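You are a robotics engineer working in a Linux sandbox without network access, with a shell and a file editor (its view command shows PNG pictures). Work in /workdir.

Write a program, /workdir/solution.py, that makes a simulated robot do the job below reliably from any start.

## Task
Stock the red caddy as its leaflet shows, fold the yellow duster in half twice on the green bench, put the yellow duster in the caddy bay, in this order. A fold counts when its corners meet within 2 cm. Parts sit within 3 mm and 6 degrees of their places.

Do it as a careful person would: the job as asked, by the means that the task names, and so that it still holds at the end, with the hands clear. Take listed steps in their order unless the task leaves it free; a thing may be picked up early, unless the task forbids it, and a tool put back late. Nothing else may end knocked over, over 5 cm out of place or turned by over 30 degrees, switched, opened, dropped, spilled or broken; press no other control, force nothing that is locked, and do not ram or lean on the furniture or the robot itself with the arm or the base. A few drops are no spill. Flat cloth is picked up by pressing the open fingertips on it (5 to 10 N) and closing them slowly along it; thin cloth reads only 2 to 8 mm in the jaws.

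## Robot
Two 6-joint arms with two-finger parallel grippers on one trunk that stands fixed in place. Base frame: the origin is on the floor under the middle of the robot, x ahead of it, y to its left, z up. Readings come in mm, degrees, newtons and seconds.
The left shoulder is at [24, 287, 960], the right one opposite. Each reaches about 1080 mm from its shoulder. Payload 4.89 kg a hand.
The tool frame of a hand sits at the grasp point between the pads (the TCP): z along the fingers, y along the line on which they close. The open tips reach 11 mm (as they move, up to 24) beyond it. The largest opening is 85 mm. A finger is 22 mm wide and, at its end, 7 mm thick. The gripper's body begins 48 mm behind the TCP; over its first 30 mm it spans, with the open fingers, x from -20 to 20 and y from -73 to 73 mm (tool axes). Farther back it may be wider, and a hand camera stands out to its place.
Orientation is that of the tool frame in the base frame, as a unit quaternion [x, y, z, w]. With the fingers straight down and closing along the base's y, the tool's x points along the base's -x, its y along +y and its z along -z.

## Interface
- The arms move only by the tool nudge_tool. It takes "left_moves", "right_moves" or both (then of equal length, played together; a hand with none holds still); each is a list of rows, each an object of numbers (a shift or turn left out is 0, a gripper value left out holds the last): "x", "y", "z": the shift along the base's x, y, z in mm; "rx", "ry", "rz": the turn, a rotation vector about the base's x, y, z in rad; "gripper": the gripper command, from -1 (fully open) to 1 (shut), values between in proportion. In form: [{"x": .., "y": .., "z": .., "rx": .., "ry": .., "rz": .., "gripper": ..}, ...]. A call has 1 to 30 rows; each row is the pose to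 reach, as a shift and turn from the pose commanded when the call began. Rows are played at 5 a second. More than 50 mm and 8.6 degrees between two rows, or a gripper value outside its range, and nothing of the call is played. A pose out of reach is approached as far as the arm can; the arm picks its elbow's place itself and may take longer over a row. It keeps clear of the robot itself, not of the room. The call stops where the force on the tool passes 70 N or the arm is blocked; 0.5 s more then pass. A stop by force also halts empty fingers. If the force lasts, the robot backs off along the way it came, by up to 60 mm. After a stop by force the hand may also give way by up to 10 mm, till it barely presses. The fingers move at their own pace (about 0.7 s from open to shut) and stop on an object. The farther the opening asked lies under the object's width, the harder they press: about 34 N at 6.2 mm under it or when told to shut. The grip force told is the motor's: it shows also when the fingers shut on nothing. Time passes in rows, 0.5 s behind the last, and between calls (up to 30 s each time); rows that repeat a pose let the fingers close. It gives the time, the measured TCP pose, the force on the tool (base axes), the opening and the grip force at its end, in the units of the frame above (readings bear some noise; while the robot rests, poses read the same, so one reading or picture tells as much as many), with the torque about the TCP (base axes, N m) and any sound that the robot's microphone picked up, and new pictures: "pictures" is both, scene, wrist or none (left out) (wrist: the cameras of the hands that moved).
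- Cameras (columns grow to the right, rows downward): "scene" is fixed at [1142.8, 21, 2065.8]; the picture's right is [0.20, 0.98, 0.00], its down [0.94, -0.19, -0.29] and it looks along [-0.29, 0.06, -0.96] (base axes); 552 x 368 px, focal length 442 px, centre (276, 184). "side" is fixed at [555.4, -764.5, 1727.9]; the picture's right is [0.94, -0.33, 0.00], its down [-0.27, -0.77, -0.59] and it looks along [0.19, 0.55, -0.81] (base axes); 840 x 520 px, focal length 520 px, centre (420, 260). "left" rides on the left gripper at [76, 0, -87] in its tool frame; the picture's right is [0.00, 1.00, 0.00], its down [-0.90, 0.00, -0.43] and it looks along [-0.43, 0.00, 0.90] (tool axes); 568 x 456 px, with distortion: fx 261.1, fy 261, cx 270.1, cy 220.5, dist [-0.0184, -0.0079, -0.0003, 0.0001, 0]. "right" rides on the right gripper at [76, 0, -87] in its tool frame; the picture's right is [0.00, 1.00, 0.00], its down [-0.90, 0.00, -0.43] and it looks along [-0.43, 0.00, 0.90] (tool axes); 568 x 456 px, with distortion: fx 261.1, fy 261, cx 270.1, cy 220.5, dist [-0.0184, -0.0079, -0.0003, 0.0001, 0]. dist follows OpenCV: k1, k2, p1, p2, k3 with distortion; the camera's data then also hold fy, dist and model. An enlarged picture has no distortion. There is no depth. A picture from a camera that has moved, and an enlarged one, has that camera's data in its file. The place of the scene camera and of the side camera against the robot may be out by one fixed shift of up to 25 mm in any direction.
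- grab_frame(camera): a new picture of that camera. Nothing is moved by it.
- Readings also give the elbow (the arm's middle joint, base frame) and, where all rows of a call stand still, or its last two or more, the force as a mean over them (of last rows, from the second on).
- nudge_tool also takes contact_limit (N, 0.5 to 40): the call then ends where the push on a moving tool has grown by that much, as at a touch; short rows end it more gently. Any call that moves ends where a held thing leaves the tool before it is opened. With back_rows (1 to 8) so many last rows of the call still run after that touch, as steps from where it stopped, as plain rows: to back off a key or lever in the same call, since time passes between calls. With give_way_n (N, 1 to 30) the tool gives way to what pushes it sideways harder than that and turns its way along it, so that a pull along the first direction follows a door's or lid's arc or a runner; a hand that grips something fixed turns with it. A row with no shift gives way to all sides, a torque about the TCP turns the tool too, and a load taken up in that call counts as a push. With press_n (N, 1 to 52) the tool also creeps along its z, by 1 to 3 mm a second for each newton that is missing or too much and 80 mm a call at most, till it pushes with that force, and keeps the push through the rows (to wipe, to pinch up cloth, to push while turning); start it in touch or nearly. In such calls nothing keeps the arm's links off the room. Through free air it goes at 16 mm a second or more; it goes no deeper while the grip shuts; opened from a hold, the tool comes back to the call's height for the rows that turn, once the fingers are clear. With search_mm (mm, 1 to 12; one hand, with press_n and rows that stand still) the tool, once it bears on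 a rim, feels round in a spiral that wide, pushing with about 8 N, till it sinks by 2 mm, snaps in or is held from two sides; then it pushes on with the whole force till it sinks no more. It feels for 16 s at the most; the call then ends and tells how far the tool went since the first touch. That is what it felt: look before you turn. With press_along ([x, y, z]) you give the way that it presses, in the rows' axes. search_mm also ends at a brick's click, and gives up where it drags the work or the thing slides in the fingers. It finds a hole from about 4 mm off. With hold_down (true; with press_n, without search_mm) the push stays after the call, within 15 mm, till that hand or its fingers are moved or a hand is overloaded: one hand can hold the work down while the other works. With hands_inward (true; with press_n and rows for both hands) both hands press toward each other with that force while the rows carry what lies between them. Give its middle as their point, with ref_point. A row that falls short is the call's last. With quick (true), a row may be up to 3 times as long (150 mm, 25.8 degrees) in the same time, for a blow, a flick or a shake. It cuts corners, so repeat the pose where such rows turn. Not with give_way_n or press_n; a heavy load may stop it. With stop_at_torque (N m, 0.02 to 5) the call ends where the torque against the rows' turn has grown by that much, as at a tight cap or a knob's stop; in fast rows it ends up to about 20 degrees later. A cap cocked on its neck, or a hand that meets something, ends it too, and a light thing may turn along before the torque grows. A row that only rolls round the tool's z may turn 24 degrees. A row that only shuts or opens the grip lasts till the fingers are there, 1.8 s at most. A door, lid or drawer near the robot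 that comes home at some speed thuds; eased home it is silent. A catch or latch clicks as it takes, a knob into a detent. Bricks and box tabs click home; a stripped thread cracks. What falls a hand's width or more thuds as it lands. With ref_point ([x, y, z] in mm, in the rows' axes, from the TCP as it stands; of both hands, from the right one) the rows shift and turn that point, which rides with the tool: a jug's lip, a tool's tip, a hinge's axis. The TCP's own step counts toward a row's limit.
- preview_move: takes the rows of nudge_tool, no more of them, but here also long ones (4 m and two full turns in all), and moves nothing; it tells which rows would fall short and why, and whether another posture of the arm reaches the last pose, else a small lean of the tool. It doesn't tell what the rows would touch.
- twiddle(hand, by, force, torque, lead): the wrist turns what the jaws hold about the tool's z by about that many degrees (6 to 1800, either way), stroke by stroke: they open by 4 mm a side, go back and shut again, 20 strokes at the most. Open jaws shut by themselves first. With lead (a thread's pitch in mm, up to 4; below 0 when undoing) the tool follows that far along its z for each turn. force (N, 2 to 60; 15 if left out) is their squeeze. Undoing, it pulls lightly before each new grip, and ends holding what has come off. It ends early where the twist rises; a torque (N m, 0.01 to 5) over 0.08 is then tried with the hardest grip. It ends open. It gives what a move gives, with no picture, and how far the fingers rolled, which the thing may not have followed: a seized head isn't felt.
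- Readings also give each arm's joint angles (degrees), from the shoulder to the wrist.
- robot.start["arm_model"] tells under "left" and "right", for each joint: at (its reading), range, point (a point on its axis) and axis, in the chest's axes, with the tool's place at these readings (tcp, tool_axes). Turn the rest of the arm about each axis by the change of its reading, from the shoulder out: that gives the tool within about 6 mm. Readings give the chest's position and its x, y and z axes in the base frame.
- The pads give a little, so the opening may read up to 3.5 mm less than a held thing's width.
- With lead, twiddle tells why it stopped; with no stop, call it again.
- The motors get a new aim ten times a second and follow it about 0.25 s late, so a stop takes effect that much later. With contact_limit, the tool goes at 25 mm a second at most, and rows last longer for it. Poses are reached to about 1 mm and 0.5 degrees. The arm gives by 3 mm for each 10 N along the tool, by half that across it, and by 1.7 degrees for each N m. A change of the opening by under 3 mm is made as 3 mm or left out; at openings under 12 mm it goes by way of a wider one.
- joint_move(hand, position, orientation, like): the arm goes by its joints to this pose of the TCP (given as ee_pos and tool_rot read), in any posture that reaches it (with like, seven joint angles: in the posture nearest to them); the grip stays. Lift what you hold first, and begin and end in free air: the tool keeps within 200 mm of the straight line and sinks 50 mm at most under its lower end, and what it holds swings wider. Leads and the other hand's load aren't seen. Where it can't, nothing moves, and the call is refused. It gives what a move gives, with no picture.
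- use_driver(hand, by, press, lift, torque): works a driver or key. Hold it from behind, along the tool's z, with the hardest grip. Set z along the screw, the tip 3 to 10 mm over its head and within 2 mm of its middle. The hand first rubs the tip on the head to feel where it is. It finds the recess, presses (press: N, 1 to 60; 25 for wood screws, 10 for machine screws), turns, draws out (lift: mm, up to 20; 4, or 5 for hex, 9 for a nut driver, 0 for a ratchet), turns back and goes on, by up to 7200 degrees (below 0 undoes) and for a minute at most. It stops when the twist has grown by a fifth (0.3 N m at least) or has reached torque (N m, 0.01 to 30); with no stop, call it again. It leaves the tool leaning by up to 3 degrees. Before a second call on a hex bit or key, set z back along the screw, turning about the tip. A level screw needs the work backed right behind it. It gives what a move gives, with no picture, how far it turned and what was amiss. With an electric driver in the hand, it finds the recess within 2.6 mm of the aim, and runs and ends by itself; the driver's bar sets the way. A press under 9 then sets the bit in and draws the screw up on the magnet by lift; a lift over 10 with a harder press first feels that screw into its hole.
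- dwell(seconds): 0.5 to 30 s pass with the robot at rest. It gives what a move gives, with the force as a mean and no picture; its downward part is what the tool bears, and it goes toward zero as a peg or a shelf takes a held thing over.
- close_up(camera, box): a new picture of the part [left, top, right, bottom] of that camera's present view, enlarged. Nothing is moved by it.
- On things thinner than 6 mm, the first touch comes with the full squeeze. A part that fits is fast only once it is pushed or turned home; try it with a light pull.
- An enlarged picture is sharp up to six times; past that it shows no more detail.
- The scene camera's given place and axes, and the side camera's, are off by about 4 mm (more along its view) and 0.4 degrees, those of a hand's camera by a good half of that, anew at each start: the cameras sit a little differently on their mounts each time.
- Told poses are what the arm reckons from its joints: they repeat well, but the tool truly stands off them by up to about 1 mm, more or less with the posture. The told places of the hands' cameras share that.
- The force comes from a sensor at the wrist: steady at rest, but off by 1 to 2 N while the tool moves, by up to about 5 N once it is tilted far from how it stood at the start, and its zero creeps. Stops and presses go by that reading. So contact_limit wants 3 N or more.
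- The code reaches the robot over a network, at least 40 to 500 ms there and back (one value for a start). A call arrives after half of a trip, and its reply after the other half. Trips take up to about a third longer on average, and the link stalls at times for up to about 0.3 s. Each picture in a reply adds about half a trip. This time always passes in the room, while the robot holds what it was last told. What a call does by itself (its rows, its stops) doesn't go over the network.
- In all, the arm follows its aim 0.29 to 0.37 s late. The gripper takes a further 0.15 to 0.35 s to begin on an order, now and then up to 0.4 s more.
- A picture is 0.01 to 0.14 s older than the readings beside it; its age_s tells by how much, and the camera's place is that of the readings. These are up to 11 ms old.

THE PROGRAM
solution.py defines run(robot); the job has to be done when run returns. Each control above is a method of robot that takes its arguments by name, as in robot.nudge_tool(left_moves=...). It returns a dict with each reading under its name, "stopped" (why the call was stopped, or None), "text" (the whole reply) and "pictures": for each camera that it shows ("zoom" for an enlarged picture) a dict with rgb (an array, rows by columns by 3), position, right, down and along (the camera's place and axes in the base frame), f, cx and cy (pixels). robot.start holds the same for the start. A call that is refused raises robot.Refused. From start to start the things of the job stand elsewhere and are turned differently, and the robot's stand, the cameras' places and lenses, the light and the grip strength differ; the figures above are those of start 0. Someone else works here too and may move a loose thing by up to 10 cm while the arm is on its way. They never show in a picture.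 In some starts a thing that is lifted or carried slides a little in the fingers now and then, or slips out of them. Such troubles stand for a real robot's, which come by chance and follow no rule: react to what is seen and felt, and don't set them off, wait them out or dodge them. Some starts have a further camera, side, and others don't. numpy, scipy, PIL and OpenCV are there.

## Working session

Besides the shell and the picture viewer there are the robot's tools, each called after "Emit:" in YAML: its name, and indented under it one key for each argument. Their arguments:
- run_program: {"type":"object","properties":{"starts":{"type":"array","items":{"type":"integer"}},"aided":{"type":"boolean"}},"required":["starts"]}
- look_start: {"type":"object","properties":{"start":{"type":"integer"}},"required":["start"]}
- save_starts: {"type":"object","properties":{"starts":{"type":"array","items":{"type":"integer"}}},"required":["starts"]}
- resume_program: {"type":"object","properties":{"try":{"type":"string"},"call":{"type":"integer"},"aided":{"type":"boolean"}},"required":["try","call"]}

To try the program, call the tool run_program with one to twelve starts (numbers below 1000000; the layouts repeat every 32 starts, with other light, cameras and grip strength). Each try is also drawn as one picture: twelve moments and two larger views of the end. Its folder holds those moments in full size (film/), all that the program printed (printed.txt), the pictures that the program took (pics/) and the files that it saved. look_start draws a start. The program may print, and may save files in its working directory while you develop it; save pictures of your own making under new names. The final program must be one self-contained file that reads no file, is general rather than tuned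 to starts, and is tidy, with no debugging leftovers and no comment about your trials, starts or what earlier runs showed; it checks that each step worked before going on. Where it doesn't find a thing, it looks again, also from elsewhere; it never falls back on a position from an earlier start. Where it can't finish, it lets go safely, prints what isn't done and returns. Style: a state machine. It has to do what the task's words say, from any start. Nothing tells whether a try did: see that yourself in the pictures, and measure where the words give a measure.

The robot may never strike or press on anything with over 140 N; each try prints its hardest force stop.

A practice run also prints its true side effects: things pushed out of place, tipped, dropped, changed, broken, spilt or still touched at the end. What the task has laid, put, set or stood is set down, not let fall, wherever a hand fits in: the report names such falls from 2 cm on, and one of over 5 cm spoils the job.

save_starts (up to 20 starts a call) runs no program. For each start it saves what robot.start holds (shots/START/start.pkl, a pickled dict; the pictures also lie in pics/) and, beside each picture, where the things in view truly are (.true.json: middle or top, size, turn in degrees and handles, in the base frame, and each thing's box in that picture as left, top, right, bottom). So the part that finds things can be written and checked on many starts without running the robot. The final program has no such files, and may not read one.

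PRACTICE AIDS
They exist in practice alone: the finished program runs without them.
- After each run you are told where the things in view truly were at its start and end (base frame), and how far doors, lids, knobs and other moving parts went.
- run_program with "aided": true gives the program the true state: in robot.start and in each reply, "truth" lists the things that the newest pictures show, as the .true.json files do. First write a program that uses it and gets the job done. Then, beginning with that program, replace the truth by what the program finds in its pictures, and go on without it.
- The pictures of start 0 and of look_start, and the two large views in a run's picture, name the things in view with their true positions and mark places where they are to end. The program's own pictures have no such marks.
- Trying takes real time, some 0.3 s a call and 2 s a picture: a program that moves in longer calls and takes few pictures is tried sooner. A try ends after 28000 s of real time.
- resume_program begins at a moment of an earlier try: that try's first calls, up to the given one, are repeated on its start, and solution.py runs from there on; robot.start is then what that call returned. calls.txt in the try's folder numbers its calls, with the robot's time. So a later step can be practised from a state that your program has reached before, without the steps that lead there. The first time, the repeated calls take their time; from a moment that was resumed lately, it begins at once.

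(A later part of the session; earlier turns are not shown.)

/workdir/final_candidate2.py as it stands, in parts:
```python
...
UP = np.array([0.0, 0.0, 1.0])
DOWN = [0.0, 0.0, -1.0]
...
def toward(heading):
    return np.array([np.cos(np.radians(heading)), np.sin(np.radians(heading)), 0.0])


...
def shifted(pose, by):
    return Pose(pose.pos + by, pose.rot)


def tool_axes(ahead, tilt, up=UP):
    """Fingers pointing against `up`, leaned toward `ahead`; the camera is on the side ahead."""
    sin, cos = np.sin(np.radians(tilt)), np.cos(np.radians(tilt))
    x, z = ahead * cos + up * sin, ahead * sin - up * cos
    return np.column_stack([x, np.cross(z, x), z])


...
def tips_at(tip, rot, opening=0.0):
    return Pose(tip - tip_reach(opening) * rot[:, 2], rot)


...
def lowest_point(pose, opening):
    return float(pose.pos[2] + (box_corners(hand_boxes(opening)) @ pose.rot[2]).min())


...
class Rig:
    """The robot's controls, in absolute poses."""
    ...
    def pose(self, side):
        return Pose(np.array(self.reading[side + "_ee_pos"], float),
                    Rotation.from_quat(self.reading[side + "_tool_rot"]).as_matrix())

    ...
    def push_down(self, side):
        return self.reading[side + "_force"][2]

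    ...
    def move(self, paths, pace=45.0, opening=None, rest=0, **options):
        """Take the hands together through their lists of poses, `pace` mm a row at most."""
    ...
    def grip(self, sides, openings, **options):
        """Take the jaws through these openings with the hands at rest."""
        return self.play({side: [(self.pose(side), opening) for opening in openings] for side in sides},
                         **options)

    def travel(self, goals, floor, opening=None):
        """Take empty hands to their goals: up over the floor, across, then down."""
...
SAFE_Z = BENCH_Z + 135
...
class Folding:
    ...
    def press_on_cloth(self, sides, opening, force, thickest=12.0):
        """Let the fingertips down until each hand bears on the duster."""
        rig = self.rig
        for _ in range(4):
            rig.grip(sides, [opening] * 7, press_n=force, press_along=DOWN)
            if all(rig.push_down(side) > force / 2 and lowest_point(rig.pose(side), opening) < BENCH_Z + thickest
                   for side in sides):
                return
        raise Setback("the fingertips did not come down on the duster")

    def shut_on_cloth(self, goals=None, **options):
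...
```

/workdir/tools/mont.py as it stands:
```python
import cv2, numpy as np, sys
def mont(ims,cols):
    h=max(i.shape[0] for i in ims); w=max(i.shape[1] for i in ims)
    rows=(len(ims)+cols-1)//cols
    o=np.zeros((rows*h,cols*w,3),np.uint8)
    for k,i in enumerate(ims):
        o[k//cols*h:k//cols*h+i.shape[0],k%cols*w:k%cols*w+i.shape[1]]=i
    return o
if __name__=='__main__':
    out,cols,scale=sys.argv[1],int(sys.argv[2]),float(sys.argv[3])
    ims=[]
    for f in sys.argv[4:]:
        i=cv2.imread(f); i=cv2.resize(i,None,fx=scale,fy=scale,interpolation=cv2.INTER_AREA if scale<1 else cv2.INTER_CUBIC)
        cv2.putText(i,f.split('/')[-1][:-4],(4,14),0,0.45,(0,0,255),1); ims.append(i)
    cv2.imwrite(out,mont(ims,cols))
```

Emit:
resume_program:
  try: "086_start3016"
  call: 209
  aided: true

```text
start 3016: the program ran to its end; ended at 517 s after 3 calls; force stops 0; side effects: duster is still touched; picture: runs/088_start3016/film.png
truly, at the start (base frame, mm): oil dropper middle [656.0, -161.0, 791.0], turned 121.0 degrees; thread locker middle [698.0, -36.0, 775.0], turned 41.0 degrees; grease pot middle [687.0, -467.0, 767.0], turned -90.0 degrees; sealant stick middle [767.0, -35.0, 777.0], turned 159.0 degrees; leak tester middle [640.0, -67.0, 787.0], turned -16.0 degrees; graphite puffer middle [661.0, -322.0, 778.0], turned 147.0 degrees; yellow duster middle [822.0, 217.0, 742.0], its own corners [[636.0, 288.0, 741.0], [729.0, 46.0, 741.0], [1011.0, 130.0, 741.0], [907.0, 407.0, 741.0]], 94% lying open; green bench top [946.0, 60.0, 740.0], turned -90.0 degrees; caddy bay top [823.0, -240.0, 744.0], turned -90.0 degrees; red caddy middle [856.0, -240.0, 753.0], turned -90.0 degrees
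truly, at the end (base frame, mm): oil dropper middle [965.0, -116.0, 795.0], turned -39.0 degrees; thread locker middle [966.0, -160.0, 779.0], turned -63.0 degrees; grease pot middle [965.0, -210.0, 771.0], turned 158.0 degrees; sealant stick middle [965.0, -263.0, 781.0], turned -153.0 degrees; leak tester middle [965.0, -312.0, 791.0], turned -161.0 degrees; graphite puffer middle [965.0, -364.0, 782.0], turned 51.0 degrees; yellow duster middle [814.0, -241.0, 748.0], its own corners [[741.0, -173.0, 745.0], [744.0, -168.0, 746.0], [744.0, -172.0, 747.0], [742.0, -173.0, 744.0]], 27% lying open; green bench top [946.0, 60.0, 740.0], turned -90.0 degrees; caddy bay top [823.0, -240.0, 744.0], turned -90.0 degrees; red caddy middle [856.0, -240.0, 753.0], turned -90.0 degrees; caddy leaflet middle [1157.0, -243.0, 873.0], turned -83.0 degrees
pos [ 758.2 -180.9  772. ] fingers [  5.2  -5.  -99.7] x [ 0.3 99.9 -4.9] open 0.0 F [-0.8, 0.1, 6.3] low 7.152091574278074 tip [ 759.5 -182.1  748.1]
[[741.0, -173.0, 745.0], [744.0, -168.0, 746.0], [744.0, -172.0, 747.0], [742.0, -173.0, 744.0]] 761.0
```

Emit:
resume_program:
  try: "086_start3016"
  call: 211
  aided: true

```text
start 3016: the program ran to its end; ended at 519 s after 3 calls; force stops 0; side effects: none; picture: runs/089_start3016/film.png
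truly, at the start (base frame, mm): oil dropper middle [656.0, -161.0, 791.0], turned 121.0 degrees; thread locker middle [698.0, -36.0, 775.0], turned 41.0 degrees; grease pot middle [687.0, -467.0, 767.0], turned -90.0 degrees; sealant stick middle [767.0, -35.0, 777.0], turned 159.0 degrees; leak tester middle [640.0, -67.0, 787.0], turned -16.0 degrees; graphite puffer middle [661.0, -322.0, 778.0], turned 147.0 degrees; yellow duster middle [822.0, 217.0, 742.0], its own corners [[636.0, 288.0, 741.0], [729.0, 46.0, 741.0], [1011.0, 130.0, 741.0], [907.0, 407.0, 741.0]], 94% lying open; green bench top [946.0, 60.0, 740.0], turned -90.0 degrees; caddy bay top [823.0, -240.0, 744.0], turned -90.0 degrees; red caddy middle [856.0, -240.0, 753.0], turned -90.0 degrees
truly, at the end (base frame, mm): oil dropper middle [965.0, -116.0, 795.0], turned -39.0 degrees; thread locker middle [966.0, -160.0, 779.0], turned -63.0 degrees; grease pot middle [965.0, -210.0, 771.0], turned 158.0 degrees; sealant stick middle [965.0, -263.0, 781.0], turned -153.0 degrees; leak tester middle [965.0, -312.0, 791.0], turned -161.0 degrees; graphite puffer middle [965.0, -364.0, 782.0], turned 51.0 degrees; yellow duster middle [814.0, -241.0, 749.0], its own corners [[741.0, -172.0, 747.0], [744.0, -168.0, 751.0], [744.0, -172.0, 753.0], [742.0, -173.0, 745.0]], 27% lying open; green bench top [946.0, 60.0, 740.0], turned -90.0 degrees; caddy bay top [823.0, -240.0, 744.0], turned -90.0 degrees; red caddy middle [856.0, -240.0, 753.0], turned -90.0 degrees; caddy leaflet middle [1157.0, -243.0, 873.0], turned -83.0 degrees
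pos [ 755.9 -197.8  790.3] fingers [  8.2  -6.8 -99.4] x [ 0.3 99.8 -6.8] open 0.0 F [0.1, 0.2, 1.0] low 25.11687616159145 tip [ 757.9 -199.4  766.4]
[[741.0, -172.0, 747.0], [744.0, -168.0, 751.0], [744.0, -172.0, 753.0], [742.0, -173.0, 745.0]] 761.0
```

Emit:
resume_program:
  try: "086_start3016"
  call: 214
  aided: true

```text
start 3016: the program ran to its end; ended at 526 s after 3 calls; force stops 0; side effects: duster is still touched; picture: runs/090_start3016/film.png
truly, at the start (base frame, mm): oil dropper middle [656.0, -161.0, 791.0], turned 121.0 degrees; thread locker middle [698.0, -36.0, 775.0], turned 41.0 degrees; grease pot middle [687.0, -467.0, 767.0], turned -90.0 degrees; sealant stick middle [767.0, -35.0, 777.0], turned 159.0 degrees; leak tester middle [640.0, -67.0, 787.0], turned -16.0 degrees; graphite puffer middle [661.0, -322.0, 778.0], turned 147.0 degrees; yellow duster middle [822.0, 217.0, 742.0], its own corners [[636.0, 288.0, 741.0], [729.0, 46.0, 741.0], [1011.0, 130.0, 741.0], [907.0, 407.0, 741.0]], 94% lying open; green bench top [946.0, 60.0, 740.0], turned -90.0 degrees; caddy bay top [823.0, -240.0, 744.0], turned -90.0 degrees; red caddy middle [856.0, -240.0, 753.0], turned -90.0 degrees
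truly, at the end (base frame, mm): oil dropper middle [965.0, -116.0, 795.0], turned -39.0 degrees; thread locker middle [966.0, -160.0, 779.0], turned -63.0 degrees; grease pot middle [965.0, -210.0, 771.0], turned 158.0 degrees; sealant stick middle [965.0, -263.0, 781.0], turned -153.0 degrees; leak tester middle [965.0, -312.0, 791.0], turned -161.0 degrees; graphite puffer middle [965.0, -364.0, 782.0], turned 51.0 degrees; yellow duster middle [812.0, -240.0, 748.0], its own corners [[740.0, -173.0, 746.0], [742.0, -167.0, 758.0], [745.0, -173.0, 758.0], [742.0, -172.0, 745.0]], 27% lying open; green bench top [946.0, 60.0, 740.0], turned -90.0 degrees; caddy bay top [823.0, -240.0, 744.0], turned -90.0 degrees; red caddy middle [856.0, -240.0, 753.0], turned -90.0 degrees; caddy leaflet middle [1157.0, -243.0, 873.0], turned -83.0 degrees
pos [ 757.8 -199.2  778.7] fingers [  9.9  -7.1 -99.3] x [ 0.5 99.7 -7.1] open 0.0 F [3.3, -1.4, 9.5] low 13.409497268208042 tip [ 760.2 -200.9  754.9]
[[740.0, -173.0, 746.0], [742.0, -168.0, 758.0], [745.0, -173.0, 758.0], [742.0, -172.0, 745.0]] 763.0
```

Emit:
resume_program:
  try: "086_start3016"
  call: 215
  aided: true

```text
start 3016: the program ran to its end; ended at 527 s after 3 calls; force stops 0; side effects: duster is still touched; picture: runs/091_start3016/film.png
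truly, at the start (base frame, mm): oil dropper middle [656.0, -161.0, 791.0], turned 121.0 degrees; thread locker middle [698.0, -36.0, 775.0], turned 41.0 degrees; grease pot middle [687.0, -467.0, 767.0], turned -90.0 degrees; sealant stick middle [767.0, -35.0, 777.0], turned 159.0 degrees; leak tester middle [640.0, -67.0, 787.0], turned -16.0 degrees; graphite puffer middle [661.0, -322.0, 778.0], turned 147.0 degrees; yellow duster middle [822.0, 217.0, 742.0], its own corners [[636.0, 288.0, 741.0], [729.0, 46.0, 741.0], [1011.0, 130.0, 741.0], [907.0, 407.0, 741.0]], 94% lying open; green bench top [946.0, 60.0, 740.0], turned -90.0 degrees; caddy bay top [823.0, -240.0, 744.0], turned -90.0 degrees; red caddy middle [856.0, -240.0, 753.0], turned -90.0 degrees
truly, at the end (base frame, mm): oil dropper middle [965.0, -116.0, 795.0], turned -39.0 degrees; thread locker middle [966.0, -160.0, 779.0], turned -63.0 degrees; grease pot middle [965.0, -210.0, 771.0], turned 158.0 degrees; sealant stick middle [965.0, -263.0, 781.0], turned -153.0 degrees; leak tester middle [965.0, -312.0, 791.0], turned -161.0 degrees; graphite puffer middle [965.0, -364.0, 782.0], turned 51.0 degrees; yellow duster middle [810.0, -239.0, 750.0], its own corners [[737.0, -173.0, 747.0], [739.0, -167.0, 756.0], [744.0, -172.0, 786.0], [742.0, -173.0, 745.0]], 26% lying open; green bench top [946.0, 60.0, 740.0], turned -90.0 degrees; caddy bay top [823.0, -240.0, 744.0], turned -90.0 degrees; red caddy middle [856.0, -240.0, 753.0], turned -90.0 degrees; caddy leaflet middle [1157.0, -243.0, 873.0], turned -83.0 degrees
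pos [ 756.7 -198.1  806.4] fingers [  9.   -7.1 -99.3] x [ 0.3 99.8 -7.1] open 0.0 F [-0.1, 0.4, 2.7] low 41.1493406120959 tip [ 758.9 -199.8  782.6]
[[737.0, -173.0, 747.0], [739.0, -167.0, 756.0], [744.0, -172.0, 786.0], [742.0, -173.0, 745.0]] 787.0
```

Emit:
resume_program:
  try: "086_start3016"
  call: 212
  aided: true

```text
start 3016: the program ran to its end; ended at 522 s after 3 calls; force stops 0; side effects: none; picture: runs/092_start3016/film.png
truly, at the start (base frame, mm): oil dropper middle [656.0, -161.0, 791.0], turned 121.0 degrees; thread locker middle [698.0, -36.0, 775.0], turned 41.0 degrees; grease pot middle [687.0, -467.0, 767.0], turned -90.0 degrees; sealant stick middle [767.0, -35.0, 777.0], turned 159.0 degrees; leak tester middle [640.0, -67.0, 787.0], turned -16.0 degrees; graphite puffer middle [661.0, -322.0, 778.0], turned 147.0 degrees; yellow duster middle [822.0, 217.0, 742.0], its own corners [[636.0, 288.0, 741.0], [729.0, 46.0, 741.0], [1011.0, 130.0, 741.0], [907.0, 407.0, 741.0]], 94% lying open; green bench top [946.0, 60.0, 740.0], turned -90.0 degrees; caddy bay top [823.0, -240.0, 744.0], turned -90.0 degrees; red caddy middle [856.0, -240.0, 753.0], turned -90.0 degrees
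truly, at the end (base frame, mm): oil dropper middle [965.0, -116.0, 795.0], turned -39.0 degrees; thread locker middle [966.0, -160.0, 779.0], turned -63.0 degrees; grease pot middle [965.0, -210.0, 771.0], turned 158.0 degrees; sealant stick middle [965.0, -263.0, 781.0], turned -153.0 degrees; leak tester middle [965.0, -312.0, 791.0], turned -161.0 degrees; graphite puffer middle [965.0, -364.0, 782.0], turned 51.0 degrees; yellow duster middle [814.0, -241.0, 749.0], its own corners [[741.0, -172.0, 747.0], [744.0, -168.0, 751.0], [744.0, -172.0, 753.0], [742.0, -173.0, 745.0]], 27% lying open; green bench top [946.0, 60.0, 740.0], turned -90.0 degrees; caddy bay top [823.0, -240.0, 744.0], turned -90.0 degrees; red caddy middle [856.0, -240.0, 753.0], turned -90.0 degrees; caddy leaflet middle [1157.0, -243.0, 873.0], turned -83.0 degrees
pos [ 756.2 -197.8  780.6] fingers [  8.2  -6.8 -99.4] x [ 0.3 99.8 -6.8] open 0.0 F [-0.3, 0.3, 1.1] low 15.416876161591517 tip [ 758.2 -199.4  756.7]
[[741.0, -172.0, 747.0], [744.0, -168.0, 751.0], [744.0, -172.0, 753.0], [742.0, -173.0, 745.0]] 761.0
```

Emit:
resume_program:
  try: "086_start3016"
  call: 213
  aided: true

```text
start 3016: the program ran to its end; ended at 524 s after 3 calls; force stops 0; side effects: none; picture: runs/093_start3016/film.png
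truly, at the start (base frame, mm): oil dropper middle [656.0, -161.0, 791.0], turned 121.0 degrees; thread locker middle [698.0, -36.0, 775.0], turned 41.0 degrees; grease pot middle [687.0, -467.0, 767.0], turned -90.0 degrees; sealant stick middle [767.0, -35.0, 777.0], turned 159.0 degrees; leak tester middle [640.0, -67.0, 787.0], turned -16.0 degrees; graphite puffer middle [661.0, -322.0, 778.0], turned 147.0 degrees; yellow duster middle [822.0, 217.0, 742.0], its own corners [[636.0, 288.0, 741.0], [729.0, 46.0, 741.0], [1011.0, 130.0, 741.0], [907.0, 407.0, 741.0]], 94% lying open; green bench top [946.0, 60.0, 740.0], turned -90.0 degrees; caddy bay top [823.0, -240.0, 744.0], turned -90.0 degrees; red caddy middle [856.0, -240.0, 753.0], turned -90.0 degrees
truly, at the end (base frame, mm): oil dropper middle [965.0, -116.0, 795.0], turned -39.0 degrees; thread locker middle [966.0, -160.0, 779.0], turned -63.0 degrees; grease pot middle [965.0, -210.0, 771.0], turned 158.0 degrees; sealant stick middle [965.0, -263.0, 781.0], turned -153.0 degrees; leak tester middle [965.0, -312.0, 791.0], turned -161.0 degrees; graphite puffer middle [965.0, -364.0, 782.0], turned 51.0 degrees; yellow duster middle [814.0, -241.0, 749.0], its own corners [[741.0, -172.0, 747.0], [744.0, -168.0, 751.0], [744.0, -172.0, 753.0], [742.0, -173.0, 745.0]], 27% lying open; green bench top [946.0, 60.0, 740.0], turned -90.0 degrees; caddy bay top [823.0, -240.0, 744.0], turned -90.0 degrees; red caddy middle [856.0, -240.0, 753.0], turned -90.0 degrees; caddy leaflet middle [1157.0, -243.0, 873.0], turned -83.0 degrees
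pos [ 756.1 -197.8  771.2] fingers [  8.2  -6.8 -99.4] x [ 0.3 99.8 -6.8] open 0.0 F [0.3, 0.4, 0.6] low 6.01687616159154 tip [ 758.1 -199.4  747.3]
[[741.0, -172.0, 747.0], [744.0, -168.0, 751.0], [744.0, -172.0, 753.0], [742.0, -173.0, 745.0]] 761.0
```

```bash
cd /workdir/runs && for r in 088 089 092 093 090 091; do ls ${r}_start3016/pics/*.png | tail -3 | tr '\n' ' '; echo; done
```

```text
088_start3016/pics/249_zoom.png 088_start3016/pics/250_zoom.png 088_start3016/pics/251_side.png 
089_start3016/pics/252_zoom.png 089_start3016/pics/253_zoom.png 089_start3016/pics/254_side.png 
092_start3016/pics/253_zoom.png 092_start3016/pics/254_zoom.png 092_start3016/pics/255_side.png 
093_start3016/pics/254_zoom.png 093_start3016/pics/255_zoom.png 093_start3016/pics/256_side.png 
090_start3016/pics/256_zoom.png 090_start3016/pics/257_zoom.png 090_start3016/pics/258_side.png 
091_start3016/pics/258_zoom.png 091_start3016/pics/259_zoom.png 091_start3016/pics/260_side.png 
```

```bash
cd /workdir/runs && python3 ../tools/mont.py /tmp/m1.png 3 0.5 088_start3016/pics/249_zoom.png 089_start3016/pics/252_zoom.png 092_start3016/pics/253_zoom.png 093_start3016/pics/254_zoom.png 090_start3016/pics/256_zoom.png 091_start3016/pics/258_zoom.png; python3 -c "
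import cv2; print(cv2.imread('/tmp/m1.png').shape)"
```

```text
(452, 852, 3)
```

View /tmp/m1.png

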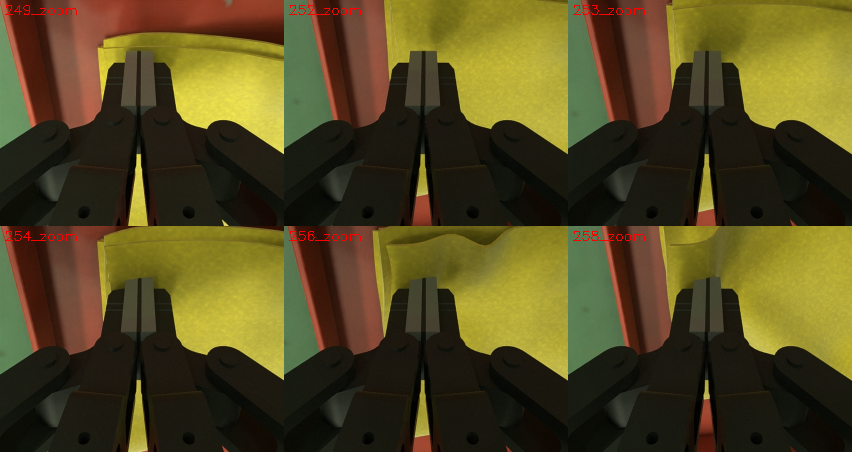

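```bash
cd /workdir && cat > exp/pk2.py <<'EOF'


def run(robot):
    np.set_printoptions(precision=1, suppress=True)
    rig=Rig(robot)
    def tell(tag):
        p=rig.pose('left'); F=rig.reading['left_force']; r=robot.grab_frame(camera='left')
        t=[t for t in r.get('truth') or [] if 'duster' in t['name']]
        print(tag,'t',r['clock'],'low %.1f'%(lowest_point(p,0)-740),'F',F,[int(c[2]-740) for c in t[0]['own_corners']] if t else None, t[0]['top_z']-740 if t else None)
    p=rig.pose('left'); h0=lowest_point(p,0)-740
    for h in (16,13,11,9,8,7,6,5):
        rig.move({'left':[shifted(p,(h-h0)*UP)]},pace=4.0,rest=1); tell(h)
        if rig.push_down('left')>6: break
    robot.dwell(seconds=3); tell('dwell')
    rig.move({'left':[shifted(p,20*UP)]},pace=10.0,rest=1); tell('up')
EOF
./mk exp/pk2.py
```

```text
(no output)
```

Emit:
resume_program:
  try: "086_start3016"
  call: 211
  aided: true

```text
start 3016: the program crashed; ended at 520 s after 2 calls; force stops 0; side effects: none; picture: runs/094_start3016/film.png
truly, at the start (base frame, mm): oil dropper middle [656.0, -161.0, 791.0], turned 121.0 degrees; thread locker middle [698.0, -36.0, 775.0], turned 41.0 degrees; grease pot middle [687.0, -467.0, 767.0], turned -90.0 degrees; sealant stick middle [767.0, -35.0, 777.0], turned 159.0 degrees; leak tester middle [640.0, -67.0, 787.0], turned -16.0 degrees; graphite puffer middle [661.0, -322.0, 778.0], turned 147.0 degrees; yellow duster middle [822.0, 217.0, 742.0], its own corners [[636.0, 288.0, 741.0], [729.0, 46.0, 741.0], [1011.0, 130.0, 741.0], [907.0, 407.0, 741.0]], 94% lying open; green bench top [946.0, 60.0, 740.0], turned -90.0 degrees; caddy bay top [823.0, -240.0, 744.0], turned -90.0 degrees; red caddy middle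 [856.0, -240.0, 753.0], turned -90.0 degrees
truly, at the end (base frame, mm): oil dropper middle [965.0, -116.0, 795.0], turned -39.0 degrees; thread locker middle [966.0, -160.0, 779.0], turned -63.0 degrees; grease pot middle [965.0, -210.0, 771.0], turned 158.0 degrees; sealant stick middle [965.0, -263.0, 781.0], turned -153.0 degrees; leak tester middle [965.0, -312.0, 791.0], turned -161.0 degrees; graphite puffer middle [965.0, -364.0, 782.0], turned 51.0 degrees; yellow duster middle [814.0, -241.0, 749.0], its own corners [[741.0, -172.0, 747.0], [744.0, -168.0, 751.0], [744.0, -172.0, 753.0], [742.0, -173.0, 745.0]], 27% lying open; green bench top [946.0, 60.0, 740.0], turned -90.0 degrees; caddy bay top [823.0, -240.0, 744.0], turned -90.0 degrees; red caddy middle [856.0, -240.0, 753.0], turned -90.0 degrees; caddy leaflet middle [1157.0, -243.0, 873.0], turned -83.0 degrees
Traceback (most recent call last):
  File "solution.py", line 1921, in run
    rig.move({'left':[shifted(p,(h-h0)*UP)]},pace=4.0,rest=1); tell(h)
                                                               ~~~~^^^
  File "solution.py", line 1918, in tell
    print(tag,'t',r['clock'],'low %.1f'%(lowest_point(p,0)-740),'F',F,[int(c[2]-740) for c in t[0]['own_corners']] if t else None, t[0]['top_z']-740 if t else None)
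                  ~^^^^^^^^^
KeyError: 'clock'
```

```bash
cd /workdir && sed -i "s/r\['clock'\]/rig.reading['clock']/" exp/pk2.py && ./mk exp/pk2.py
```

```text
(no output)
```

Emit:
resume_program:
  try: "086_start3016"
  call: 211
  aided: true

```text
start 3016: the program ran to its end; ended at 537 s after 20 calls; force stops 0; side effects: none; picture: runs/095_start3016/film.png
truly, at the start (base frame, mm): oil dropper middle [656.0, -161.0, 791.0], turned 121.0 degrees; thread locker middle [698.0, -36.0, 775.0], turned 41.0 degrees; grease pot middle [687.0, -467.0, 767.0], turned -90.0 degrees; sealant stick middle [767.0, -35.0, 777.0], turned 159.0 degrees; leak tester middle [640.0, -67.0, 787.0], turned -16.0 degrees; graphite puffer middle [661.0, -322.0, 778.0], turned 147.0 degrees; yellow duster middle [822.0, 217.0, 742.0], its own corners [[636.0, 288.0, 741.0], [729.0, 46.0, 741.0], [1011.0, 130.0, 741.0], [907.0, 407.0, 741.0]], 94% lying open; green bench top [946.0, 60.0, 740.0], turned -90.0 degrees; caddy bay top [823.0, -240.0, 744.0], turned -90.0 degrees; red caddy middle [856.0, -240.0, 753.0], turned -90.0 degrees
truly, at the end (base frame, mm): oil dropper middle [965.0, -116.0, 795.0], turned -39.0 degrees; thread locker middle [966.0, -160.0, 779.0], turned -63.0 degrees; grease pot middle [965.0, -210.0, 771.0], turned 158.0 degrees; sealant stick middle [965.0, -263.0, 781.0], turned -153.0 degrees; leak tester middle [965.0, -312.0, 791.0], turned -161.0 degrees; graphite puffer middle [965.0, -364.0, 782.0], turned 51.0 degrees; yellow duster middle [814.0, -241.0, 749.0], its own corners [[741.0, -172.0, 747.0], [744.0, -168.0, 750.0], [744.0, -172.0, 753.0], [742.0, -173.0, 745.0]], 27% lying open; green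 bench top [946.0, 60.0, 740.0], turned -90.0 degrees; caddy bay top [823.0, -240.0, 744.0], turned -90.0 degrees; red caddy middle [856.0, -240.0, 753.0], turned -90.0 degrees; caddy leaflet middle [1157.0, -243.0, 873.0], turned -83.0 degrees
16 t 520.0 low 16.1 F [-0.5, 0.5, 0.8] [7, 11, 13, 5] 21.0
13 t 521.5 low 13.3 F [0.4, 0.6, 1.2] [7, 11, 13, 5] 21.0
11 t 523.0 low 11.2 F [0.5, 0.5, 0.6] [7, 10, 12, 5] 21.0
9 t 524.5 low 8.8 F [0.0, 0.7, 1.3] [6, 8, 10, 5] 21.0
8 t 526.0 low 8.3 F [0.1, 0.9, 2.1] [6, 8, 10, 5] 21.0
7 t 527.5 low 7.8 F [-0.1, 0.9, 2.9] [6, 8, 10, 5] 21.0
6 t 529.0 low 7.1 F [-0.1, 0.9, 6.0] [6, 8, 9, 5] 21.0
5 t 530.5 low 7.0 F [-0.8, 1.0, 8.5] [6, 8, 9, 5] 21.0
dwell t 530.5 low 7.0 F [-0.8, 1.0, 8.5] [6, 8, 9, 5] 21.0
up t 536.6 low 40.9 F [-0.2, 0.7, 0.8] [7, 10, 13, 5] 21.0
```

```bash
cd /workdir && cat > exp/pk2.py <<'EOF'


def run(robot):
    np.set_printoptions(precision=1, suppress=True)
    rig=Rig(robot)
    def tell(tag):
        p=rig.pose('left'); F=rig.reading['left_force']; r=robot.grab_frame(camera='left')
        t=[t for t in r.get('truth') or [] if 'duster' in t['name']]
        z=[int(c[2]-740) for c in t[0]['own_corners']]
        print(tag,'t',rig.reading['clock'],'low %.1f'%(lowest_point(p,0)-740),'F',F,z, t[0]['top_z']-740); return z
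    p=rig.pose('left'); h0=lowest_point(p,0)-740
    at=lambda h: shifted(p,(h-h0)*UP)
    for wait,start,pace in ((0,25,6),(5,25,6),(0,25,3),(5,25,3),(5,17,3),(0,25,2),(5,25,2),(0,25,1),(5,25,1),(5,17,1),(5,25,.6)):
        rig.move({'left':[at(45)]},pace=25.0); rig.move({'left':[at(start)]},pace=25.0)
        if wait: rig.reading=robot.dwell(seconds=wait)
        rig.move({'left':[at(8)]},pace=pace)
        z=tell((wait,start,pace))
        if z[2]>11: print('MISS'); 
        rig.move({'left':[at(45)]},pace=25.0,rest=2); z=tell('  up')
        if z[2]>20: break
EOF
./mk exp/pk2.py
```

```text
(no output)
```

Emit:
resume_program:
  try: "086_start3016"
  call: 211
  aided: true

```text
start 3016: the program ran to its end; ended at 637 s after 73 calls; force stops 0; side effects: none; picture: runs/096_start3016/film.png
truly, at the start (base frame, mm): oil dropper middle [656.0, -161.0, 791.0], turned 121.0 degrees; thread locker middle [698.0, -36.0, 775.0], turned 41.0 degrees; grease pot middle [687.0, -467.0, 767.0], turned -90.0 degrees; sealant stick middle [767.0, -35.0, 777.0], turned 159.0 degrees; leak tester middle [640.0, -67.0, 787.0], turned -16.0 degrees; graphite puffer middle [661.0, -322.0, 778.0], turned 147.0 degrees; yellow duster middle [822.0, 217.0, 742.0], its own corners [[636.0, 288.0, 741.0], [729.0, 46.0, 741.0], [1011.0, 130.0, 741.0], [907.0, 407.0, 741.0]], 94% lying open; green bench top [946.0, 60.0, 740.0], turned -90.0 degrees; caddy bay top [823.0, -240.0, 744.0], turned -90.0 degrees; red caddy middle [856.0, -240.0, 753.0], turned -90.0 degrees
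truly, at the end (base frame, mm): oil dropper middle [965.0, -116.0, 795.0], turned -39.0 degrees; thread locker middle [966.0, -160.0, 779.0], turned -63.0 degrees; grease pot middle [965.0, -210.0, 771.0], turned 158.0 degrees; sealant stick middle [965.0, -263.0, 781.0], turned -153.0 degrees; leak tester middle [965.0, -312.0, 791.0], turned -161.0 degrees; graphite puffer middle [965.0, -364.0, 782.0], turned 51.0 degrees; yellow duster middle [814.0, -241.0, 749.0], its own corners [[741.0, -172.0, 747.0], [744.0, -168.0, 751.0], [745.0, -172.0, 753.0], [742.0, -173.0, 745.0]], 27% lying open; green bench top [946.0, 60.0, 740.0], turned -90.0 degrees; caddy bay top [823.0, -240.0, 744.0], turned -90.0 degrees; red caddy middle [856.0, -240.0, 753.0], turned -90.0 degrees; caddy leaflet middle [1157.0, -243.0, 873.0], turned -83.0 degrees
(0, 25, 6) t 522.0 low 9.3 F [0.1, 0.2, 1.5] [6, 8, 10, 5] 21.0
  up t 523.9 low 44.2 F [-0.3, 0.0, 1.2] [7, 11, 13, 5] 21.0
(5, 25, 6) t 533.2 low 8.1 F [-0.8, 0.6, 1.7] [6, 8, 10, 5] 21.0
  up t 535.1 low 44.5 F [-0.4, 0.6, 1.1] [7, 11, 13, 5] 21.0
(0, 25, 3) t 539.7 low 8.0 F [-0.4, 0.3, 2.9] [6, 8, 10, 5] 21.0
  up t 541.5 low 43.9 F [0.1, 0.3, 0.4] [7, 11, 13, 5] 21.0
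(5, 25, 3) t 551.5 low 8.2 F [-0.1, 1.2, 2.1] [6, 8, 10, 5] 21.0
  up t 553.4 low 45.1 F [0.2, 0.7, 1.2] [7, 10, 12, 5] 21.0
(5, 17, 3) t 563.0 low 8.7 F [0.0, 0.4, 2.1] [6, 8, 10, 5] 21.0
  up t 564.9 low 44.4 F [-0.3, 0.9, 1.1] [7, 10, 12, 5] 21.0
(0, 25, 2) t 569.8 low 8.4 F [-0.5, 0.9, 1.2] [7, 10, 12, 5] 21.0
MISS
  up t 571.7 low 45.1 F [-0.3, 0.9, 0.9] [7, 10, 12, 5] 21.0
(5, 25, 2) t 582.2 low 8.3 F [0.0, 0.9, 1.8] [6, 8, 10, 5] 21.0
  up t 584.1 low 44.6 F [-0.3, 1.1, 0.7] [7, 10, 13, 5] 21.0
(0, 25, 1) t 590.9 low 8.2 F [0.0, 0.5, 1.8] [6, 8, 10, 5] 21.0
  up t 592.7 low 44.4 F [0.3, 0.4, 0.8] [7, 10, 13, 5] 21.0
(5, 25, 1) t 605.1 low 8.4 F [-0.7, 0.7, 1.7] [6, 8, 10, 5] 21.0
  up t 607.0 low 44.6 F [-0.9, 0.3, 0.9] [7, 10, 13, 5] 21.0
(5, 17, 1) t 618.0 low 8.5 F [-0.1, 0.6, 1.6] [6, 8, 10, 5] 21.0
  up t 619.9 low 44.5 F [0.3, 0.6, 1.0] [7, 10, 13, 5] 21.0
(5, 25, 0.6) t 634.4 low 7.8 F [-0.2, 0.7, 1.5] [7, 10, 13, 5] 21.0
MISS
  up t 636.3 low 45.5 F [-0.1, 0.6, 0.9] [7, 11, 13, 5] 21.0
```

```bash
cd /workdir && cat > exp/pk2.py <<'EOF'


def run(robot):
    np.set_printoptions(precision=1, suppress=True)
    rig=Rig(robot); rng=np.random.default_rng(1)
    def truth():
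        r=robot.grab_frame(camera='left')
        t=[t for t in r.get('truth') or [] if 'duster' in t['name']]
        return [int(c[2]-740) for c in t[0]['own_corners']], t[0]['top_z']-740
    p=rig.pose('left'); h0=lowest_point(p,0)-740
    at=lambda h,d=(0,0): shifted(p,np.array([d[0],d[1],h-h0]))
    L=[]
    for k in range(80):
        d=(rng.uniform(0,8),rng.uniform(-10,18))
        rig.move({'left':[at(45,d)]},pace=25.0); rig.move({'left':[at(rng.uniform(30,42),d)]},pace=25.0)
        if k%2: rig.reading=robot.dwell(seconds=rng.uniform(0.5,3))
        rig.move({'left':[at(6,d)]},pace=5.0,rest=2,contact_limit=7)
        L.append('%.0f/%.1f'%(rig.push_down('left'),lowest_point(rig.pose('left'),0)-740))
        rig.move({'left':[at(45,d)]},pace=25.0)
        if k%10==9:
            z=truth(); print(' '.join(L),z); L=[]
            if z[1]>30: break
EOF
./mk exp/pk2.py
```

```text
(no output)
```

Emit:
resume_program:
  try: "086_start3016"
  call: 211
  aided: true

```text
start 3016: the program ran to its end; ended at 1079 s after 368 calls; force stops 0; side effects: none; picture: runs/097_start3016/film.png
truly, at the start (base frame, mm): oil dropper middle [656.0, -161.0, 791.0], turned 121.0 degrees; thread locker middle [698.0, -36.0, 775.0], turned 41.0 degrees; grease pot middle [687.0, -467.0, 767.0], turned -90.0 degrees; sealant stick middle [767.0, -35.0, 777.0], turned 159.0 degrees; leak tester middle [640.0, -67.0, 787.0], turned -16.0 degrees; graphite puffer middle [661.0, -322.0, 778.0], turned 147.0 degrees; yellow duster middle [822.0, 217.0, 742.0], its own corners [[636.0, 288.0, 741.0], [729.0, 46.0, 741.0], [1011.0, 130.0, 741.0], [907.0, 407.0, 741.0]], 94% lying open; green bench top [946.0, 60.0, 740.0], turned -90.0 degrees;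 caddy bay top [823.0, -240.0, 744.0], turned -90.0 degrees; red caddy middle [856.0, -240.0, 753.0], turned -90.0 degrees
truly, at the end (base frame, mm): oil dropper middle [965.0, -116.0, 795.0], turned -39.0 degrees; thread locker middle [966.0, -160.0, 779.0], turned -63.0 degrees; grease pot middle [966.0, -210.0, 771.0], turned 158.0 degrees; sealant stick middle [965.0, -263.0, 781.0], turned -153.0 degrees; leak tester middle [965.0, -312.0, 791.0], turned -161.0 degrees; graphite puffer middle [965.0, -364.0, 782.0], turned 51.0 degrees; yellow duster middle [815.0, -241.0, 748.0], its own corners [[743.0, -172.0, 747.0], [746.0, -169.0, 751.0], [746.0, -172.0, 753.0], [744.0, -173.0, 745.0]], 27% lying open; green bench top [946.0, 60.0, 740.0], turned -90.0 degrees; caddy bay top [823.0, -240.0, 744.0], turned -90.0 degrees; red caddy middle [856.0, -240.0, 753.0], turned -90.0 degrees; caddy leaflet middle [1157.0, -243.0, 873.0], turned -83.0 degrees
4/7.2 4/7.7 4/7.4 5/7.5 4/7.6 4/7.6 5/7.3 3/7.2 3/7.4 5/7.5 ([7, 10, 12, 5], 21.0)
4/7.3 4/7.8 4/7.5 4/7.6 4/7.4 4/7.4 4/7.3 5/7.6 4/7.4 5/7.5 ([7, 10, 12, 5], 21.0)
4/7.5 4/7.7 4/7.1 4/7.4 4/7.7 4/7.4 4/7.4 4/7.7 4/7.5 4/7.2 ([7, 10, 12, 5], 21.0)
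5/7.3 4/7.4 4/7.6 4/7.3 4/7.4 4/7.7 4/7.5 4/7.6 3/7.5 4/7.0 ([7, 10, 12, 5], 21.0)
5/7.4 5/7.4 4/7.7 4/7.6 4/7.3 4/7.5 4/7.4 4/7.4 3/7.5 4/7.4 ([7, 10, 12, 5], 21.0)
5/7.6 4/7.6 4/7.2 4/7.1 5/7.2 4/7.3 4/7.5 4/7.6 4/7.3 4/7.4 ([7, 11, 13, 5], 21.0)
4/7.3 4/7.7 4/7.4 4/7.2 4/7.6 4/7.3 4/7.8 4/7.2 4/7.7 4/7.9 ([7, 11, 13, 5], 21.0)
5/7.4 4/7.5 4/7.7 4/7.5 4/7.7 5/7.4 4/7.3 4/7.7 5/7.6 4/7.5 ([7, 11, 13, 5], 21.0)
```

```bash
cd /workdir && cat > exp/pk2.py <<'EOF'


def run(robot):
    np.set_printoptions(precision=1, suppress=True)
    rig=Rig(robot); rng=np.random.default_rng(1)
    def truth():
        r=robot.grab_frame(camera='left')
        t=[t for t in r.get('truth') or [] if 'duster' in t['name']]
        return ([int(c[2]-740) for c in t[0]['own_corners']], t[0]['top_z']-740) if t else ([],0)
    rot=tool_axes(toward(180),0)
    at=lambda h,d=(0,0): tips_at(np.array([680+d[0],BY+d[1],740+h]),rot,80.0)
    t=[t for t in robot.grab_frame(camera='left')['truth'] if 'duster' in t['name']][0]; print(t['own_corners'],t.get('centre'))
    BY=t['centre'][1]; BX=t['centre'][0]
    at=lambda h,d=(0,0): tips_at(np.array([BX+d[0],BY+d[1],740+h]),rot,80.0)
    rig.travel({'left':at(60)},SAFE_Z,80.0)
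    L=[]
    for k in range(80):
        d=(rng.uniform(-30,30),rng.uniform(-15,15))
        rig.move({'left':[at(60,d)]}); rig.move({'left':[at(18,d)]})
        if k%2: rig.reading=robot.dwell(seconds=rng.uniform(0.5,1))
        rig.grip(['left'],[80.0]*7,press_n=8.0,press_along=DOWN)
        L.append('%.0f/%.1f'%(rig.push_down('left'),lowest_point(rig.pose('left'),80)-740))
        rig.move({'left':[at(60,d)]},pace=25.0)
        if k%10==9:
            z=truth(); print(' '.join(L),z); L=[]
            if z[1]>30: break
EOF
./mk exp/pk2.py
```

```text
(no output)
```

Emit:
resume_program:
  try: "086_start3016"
  call: 184
  aided: true

```text
start 3016: the program ran to its end; ended at 963 s after 370 calls; force stops 0; side effects: none; picture: runs/098_start3016/film.png
truly, at the start (base frame, mm): oil dropper middle [656.0, -161.0, 791.0], turned 121.0 degrees; thread locker middle [698.0, -36.0, 775.0], turned 41.0 degrees; grease pot middle [687.0, -467.0, 767.0], turned -90.0 degrees; sealant stick middle [767.0, -35.0, 777.0], turned 159.0 degrees; leak tester middle [640.0, -67.0, 787.0], turned -16.0 degrees; graphite puffer middle [661.0, -322.0, 778.0], turned 147.0 degrees; yellow duster middle [822.0, 217.0, 742.0], its own corners [[636.0, 288.0, 741.0], [729.0, 46.0, 741.0], [1011.0, 130.0, 741.0], [907.0, 407.0, 741.0]], 94% lying open; green bench top [946.0, 60.0, 740.0], turned -90.0 degrees; caddy bay top [823.0, -240.0, 744.0], turned -90.0 degrees; red caddy middle [856.0, -240.0, 753.0], turned -90.0 degrees
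truly, at the end (base frame, mm): oil dropper middle [965.0, -116.0, 795.0], turned -39.0 degrees; thread locker middle [966.0, -160.0, 779.0], turned -63.0 degrees; grease pot middle [965.0, -210.0, 771.0], turned 158.0 degrees; sealant stick middle [965.0, -263.0, 781.0], turned -153.0 degrees; leak tester middle [965.0, -312.0, 791.0], turned -161.0 degrees; graphite puffer middle [965.0, -364.0, 782.0], turned 51.0 degrees; yellow duster middle [659.0, 133.0, 744.0], its own corners [[587.0, 202.0, 742.0], [590.0, 207.0, 747.0], [589.0, 204.0, 749.0], [589.0, 201.0, 741.0]], 27% lying open; green bench top [946.0, 60.0, 740.0], turned -90.0 degrees; caddy bay top [823.0, -240.0, 744.0], turned -90.0 degrees; red caddy middle [856.0, -240.0, 753.0], turned -90.0 degrees
[[587.0, 202.0, 742.0], [590.0, 207.0, 747.0], [589.0, 204.0, 749.0], [589.0, 201.0, 741.0]] [658.0, 133.0, 744.0]
8/3.1 6/3.4 1/7.4 7/3.3 7/3.0 7/3.3 1/6.4 1/4.6 2/4.9 2/8.5 ([2, 7, 9, 1], 16.0)
1/8.4 1/6.8 1/6.7 1/5.3 1/5.5 2/9.1 1/6.9 1/7.8 7/2.9 2/4.0 ([2, 7, 9, 1], 16.0)
2/5.0 1/6.2 5/3.3 1/6.9 1/7.8 2/8.3 1/8.4 2/8.4 2/6.9 2/6.1 ([2, 7, 9, 1], 16.0)
2/8.9 1/7.3 1/8.8 2/8.3 1/8.5 1/7.4 1/8.9 2/4.6 1/8.6 2/4.3 ([2, 7, 9, 1], 16.0)
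1/7.4 1/8.3 1/7.0 1/7.5 1/8.2 1/7.4 1/8.3 2/4.4 1/9.2 1/8.8 ([2, 7, 9, 1], 16.0)
1/8.3 1/7.3 2/4.5 1/7.4 1/8.7 2/7.9 2/4.7 1/4.7 1/7.8 2/5.2 ([2, 7, 9, 1], 16.0)
4/3.5 1/6.1 1/7.0 2/7.7 2/6.0 4/3.8 1/4.8 3/3.5 2/4.4 1/6.9 ([2, 7, 9, 1], 16.0)
1/8.0 1/6.5 1/7.6 3/4.7 1/8.6 1/5.2 1/8.8 2/9.5 1/8.3 1/7.6 ([2, 7, 9, 1], 16.0)
```

```bash
cd /workdir && sed -n '120,160p' runs/086_start3016/calls.txt | awk '{printf "%s | ", $0} NR%6==0{print ""}'; python3 - <<'EOF'
s=open('/workdir/exp/pk2.py').read()
s=s.replace("""        rig.grip(['left'],[80.0]*7,press_n=8.0,press_along=DOWN)
        L.append('%.0f/%.1f'%(rig.push_down('left'),lowest_point(rig.pose('left'),80)-740))
""","""        x=[]
        for _ in range(4):
            rig.grip(['left'],[80.0]*7,press_n=8.0,press_along=DOWN)
            x.append('%.0f/%.1f'%(rig.push_down('left'),lowest_point(rig.pose('left'),80)-740))
            if rig.push_down('left')>4: break
        L.append(','.join(x))
""").replace("range(80)","range(60)").replace("rng.uniform(-30,30),rng.uniform(-15,15)","rng.uniform(-70,30),rng.uniform(-15,15)").replace("at(18,d)","at(rng.uniform(16,19),d)")
open('/workdir/exp/pk2.py','w').write(s)
EOF
./mk exp/pk2.py
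```

```text
120 298.5 s grab_frame | 121 300.8 s nudge_tool | 122 303.0 s nudge_tool | 123 305.2 s nudge_tool | 124 313.6 s nudge_tool | 125 315.5 s nudge_tool | 
126 317.0 s nudge_tool | 127 323.9 s nudge_tool | 128 325.3 s nudge_tool | 129 329.9 s nudge_tool | 130 330.1 s grab_frame | 131 330.4 s grab_frame | 
132 333.6 s nudge_tool | 133 333.8 s grab_frame | 134 334.1 s grab_frame | 135 336.1 s nudge_tool | 136 338.5 s nudge_tool | 137 340.0 s nudge_tool | 
138 345.4 s nudge_tool | 139 349.4 s nudge_tool | 140 349.6 s grab_frame | 141 354.0 s nudge_tool | 142 355.0 s nudge_tool | 143 357.2 s nudge_tool | 
144 359.5 s nudge_tool | 145 361.9 s nudge_tool | 146 363.1 s nudge_tool | 147 364.1 s nudge_tool | 148 367.5 s nudge_tool | 149 367.7 s grab_frame | 
150 373.1 s nudge_tool | 151 375.6 s nudge_tool | 152 377.4 s nudge_tool | 153 379.6 s nudge_tool | 154 383.3 s nudge_tool | 155 387.9 s nudge_tool | 
156 388.1 s grab_frame | 157 392.1 s nudge_tool | 158 392.2 s grab_frame | 159 394.4 s nudge_tool | 160 396.8 s nudge_tool | 
```

Emit:
resume_program:
  try: "086_start3016"
  call: 140
  aided: true

```text
start 3016: the program ran to its end; ended at 849 s after 325 calls; force stops 0; side effects: none; picture: runs/099_start3016/film.png
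truly, at the start (base frame, mm): oil dropper middle [656.0, -161.0, 791.0], turned 121.0 degrees; thread locker middle [698.0, -36.0, 775.0], turned 41.0 degrees; grease pot middle [687.0, -467.0, 767.0], turned -90.0 degrees; sealant stick middle [767.0, -35.0, 777.0], turned 159.0 degrees; leak tester middle [640.0, -67.0, 787.0], turned -16.0 degrees; graphite puffer middle [661.0, -322.0, 778.0], turned 147.0 degrees; yellow duster middle [822.0, 217.0, 742.0], its own corners [[636.0, 288.0, 741.0], [729.0, 46.0, 741.0], [1011.0, 130.0, 741.0], [907.0, 407.0, 741.0]], 94% lying open; green bench top [946.0, 60.0, 740.0], turned -90.0 degrees; caddy bay top [823.0, -240.0, 744.0], turned -90.0 degrees; red caddy middle [856.0, -240.0, 753.0], turned -90.0 degrees
truly, at the end (base frame, mm): oil dropper middle [965.0, -116.0, 795.0], turned -39.0 degrees; thread locker middle [966.0, -160.0, 779.0], turned -63.0 degrees; grease pot middle [965.0, -210.0, 771.0], turned 158.0 degrees; sealant stick middle [965.0, -263.0, 781.0], turned -153.0 degrees; leak tester middle [965.0, -312.0, 791.0], turned -161.0 degrees; graphite puffer middle [965.0, -364.0, 782.0], turned 51.0 degrees; yellow duster middle [770.0, 146.0, 742.0], its own corners [[910.0, 226.0, 743.0], [621.0, 189.0, 746.0], [615.0, 197.0, 742.0], [909.0, 231.0, 741.0]], 50% lying open; green bench top [946.0, 60.0, 740.0], turned -90.0 degrees; caddy bay top [823.0, -240.0, 744.0], turned -90.0 degrees; red caddy middle [856.0, -240.0, 753.0], turned -90.0 degrees
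[[910.0, 226.0, 746.0], [620.0, 193.0, 748.0], [615.0, 200.0, 742.0], [909.0, 232.0, 741.0]] [769.0, 148.0, 743.0]
10/1.0 6/1.1 10/0.6 4/1.3,9/0.8 8/1.0 10/0.8 7/1.0 9/0.7 8/1.0 3/1.8,8/1.1 ([6, 7, 2, 1], 18.0)
7/0.9 7/1.0 1/4.4,8/1.0 1/2.1,8/0.9 5/1.4 1/2.4,8/0.9 1/4.8,8/0.9 7/1.3 5/1.1 2/2.4,9/0.9 ([3, 6, 2, 1], 16.0)
1/7.0,8/1.1 1/4.3,8/1.3 1/8.5,7/1.2 1/4.5,9/1.1 1/7.1,9/0.9 1/6.6,7/1.3 1/6.5,8/1.2 1/3.3,7/1.2 1/6.2,8/0.8 1/3.4,9/1.0 ([3, 6, 2, 1], 15.0)
1/7.1,8/1.2 1/3.9,8/1.2 2/5.1,8/1.1 1/4.9,8/1.1 2/8.9,6/1.4 1/7.0,7/1.1 2/6.2,7/1.5 1/7.7,7/1.2 2/8.1,7/1.0 2/8.6,6/1.2 ([3, 6, 2, 1], 16.0)
1/7.2,8/1.1 1/8.5,7/1.3 1/4.1,8/1.1 2/2.7,8/0.9 1/4.7,7/1.1 1/5.2,9/0.8 1/7.4,7/1.0 1/5.1,8/1.1 2/7.6,7/1.3 1/4.6,8/1.1 ([3, 6, 2, 1], 16.0)
2/7.6,7/1.0 2/7.3,6/1.0 2/6.4,7/1.4 1/6.2,8/1.2 1/7.6,7/1.2 2/5.7,7/1.1 1/5.4,7/1.2 2/7.0,7/1.1 1/5.4,8/1.1 1/7.9,8/1.2 ([3, 6, 2, 1], 16.0)
```

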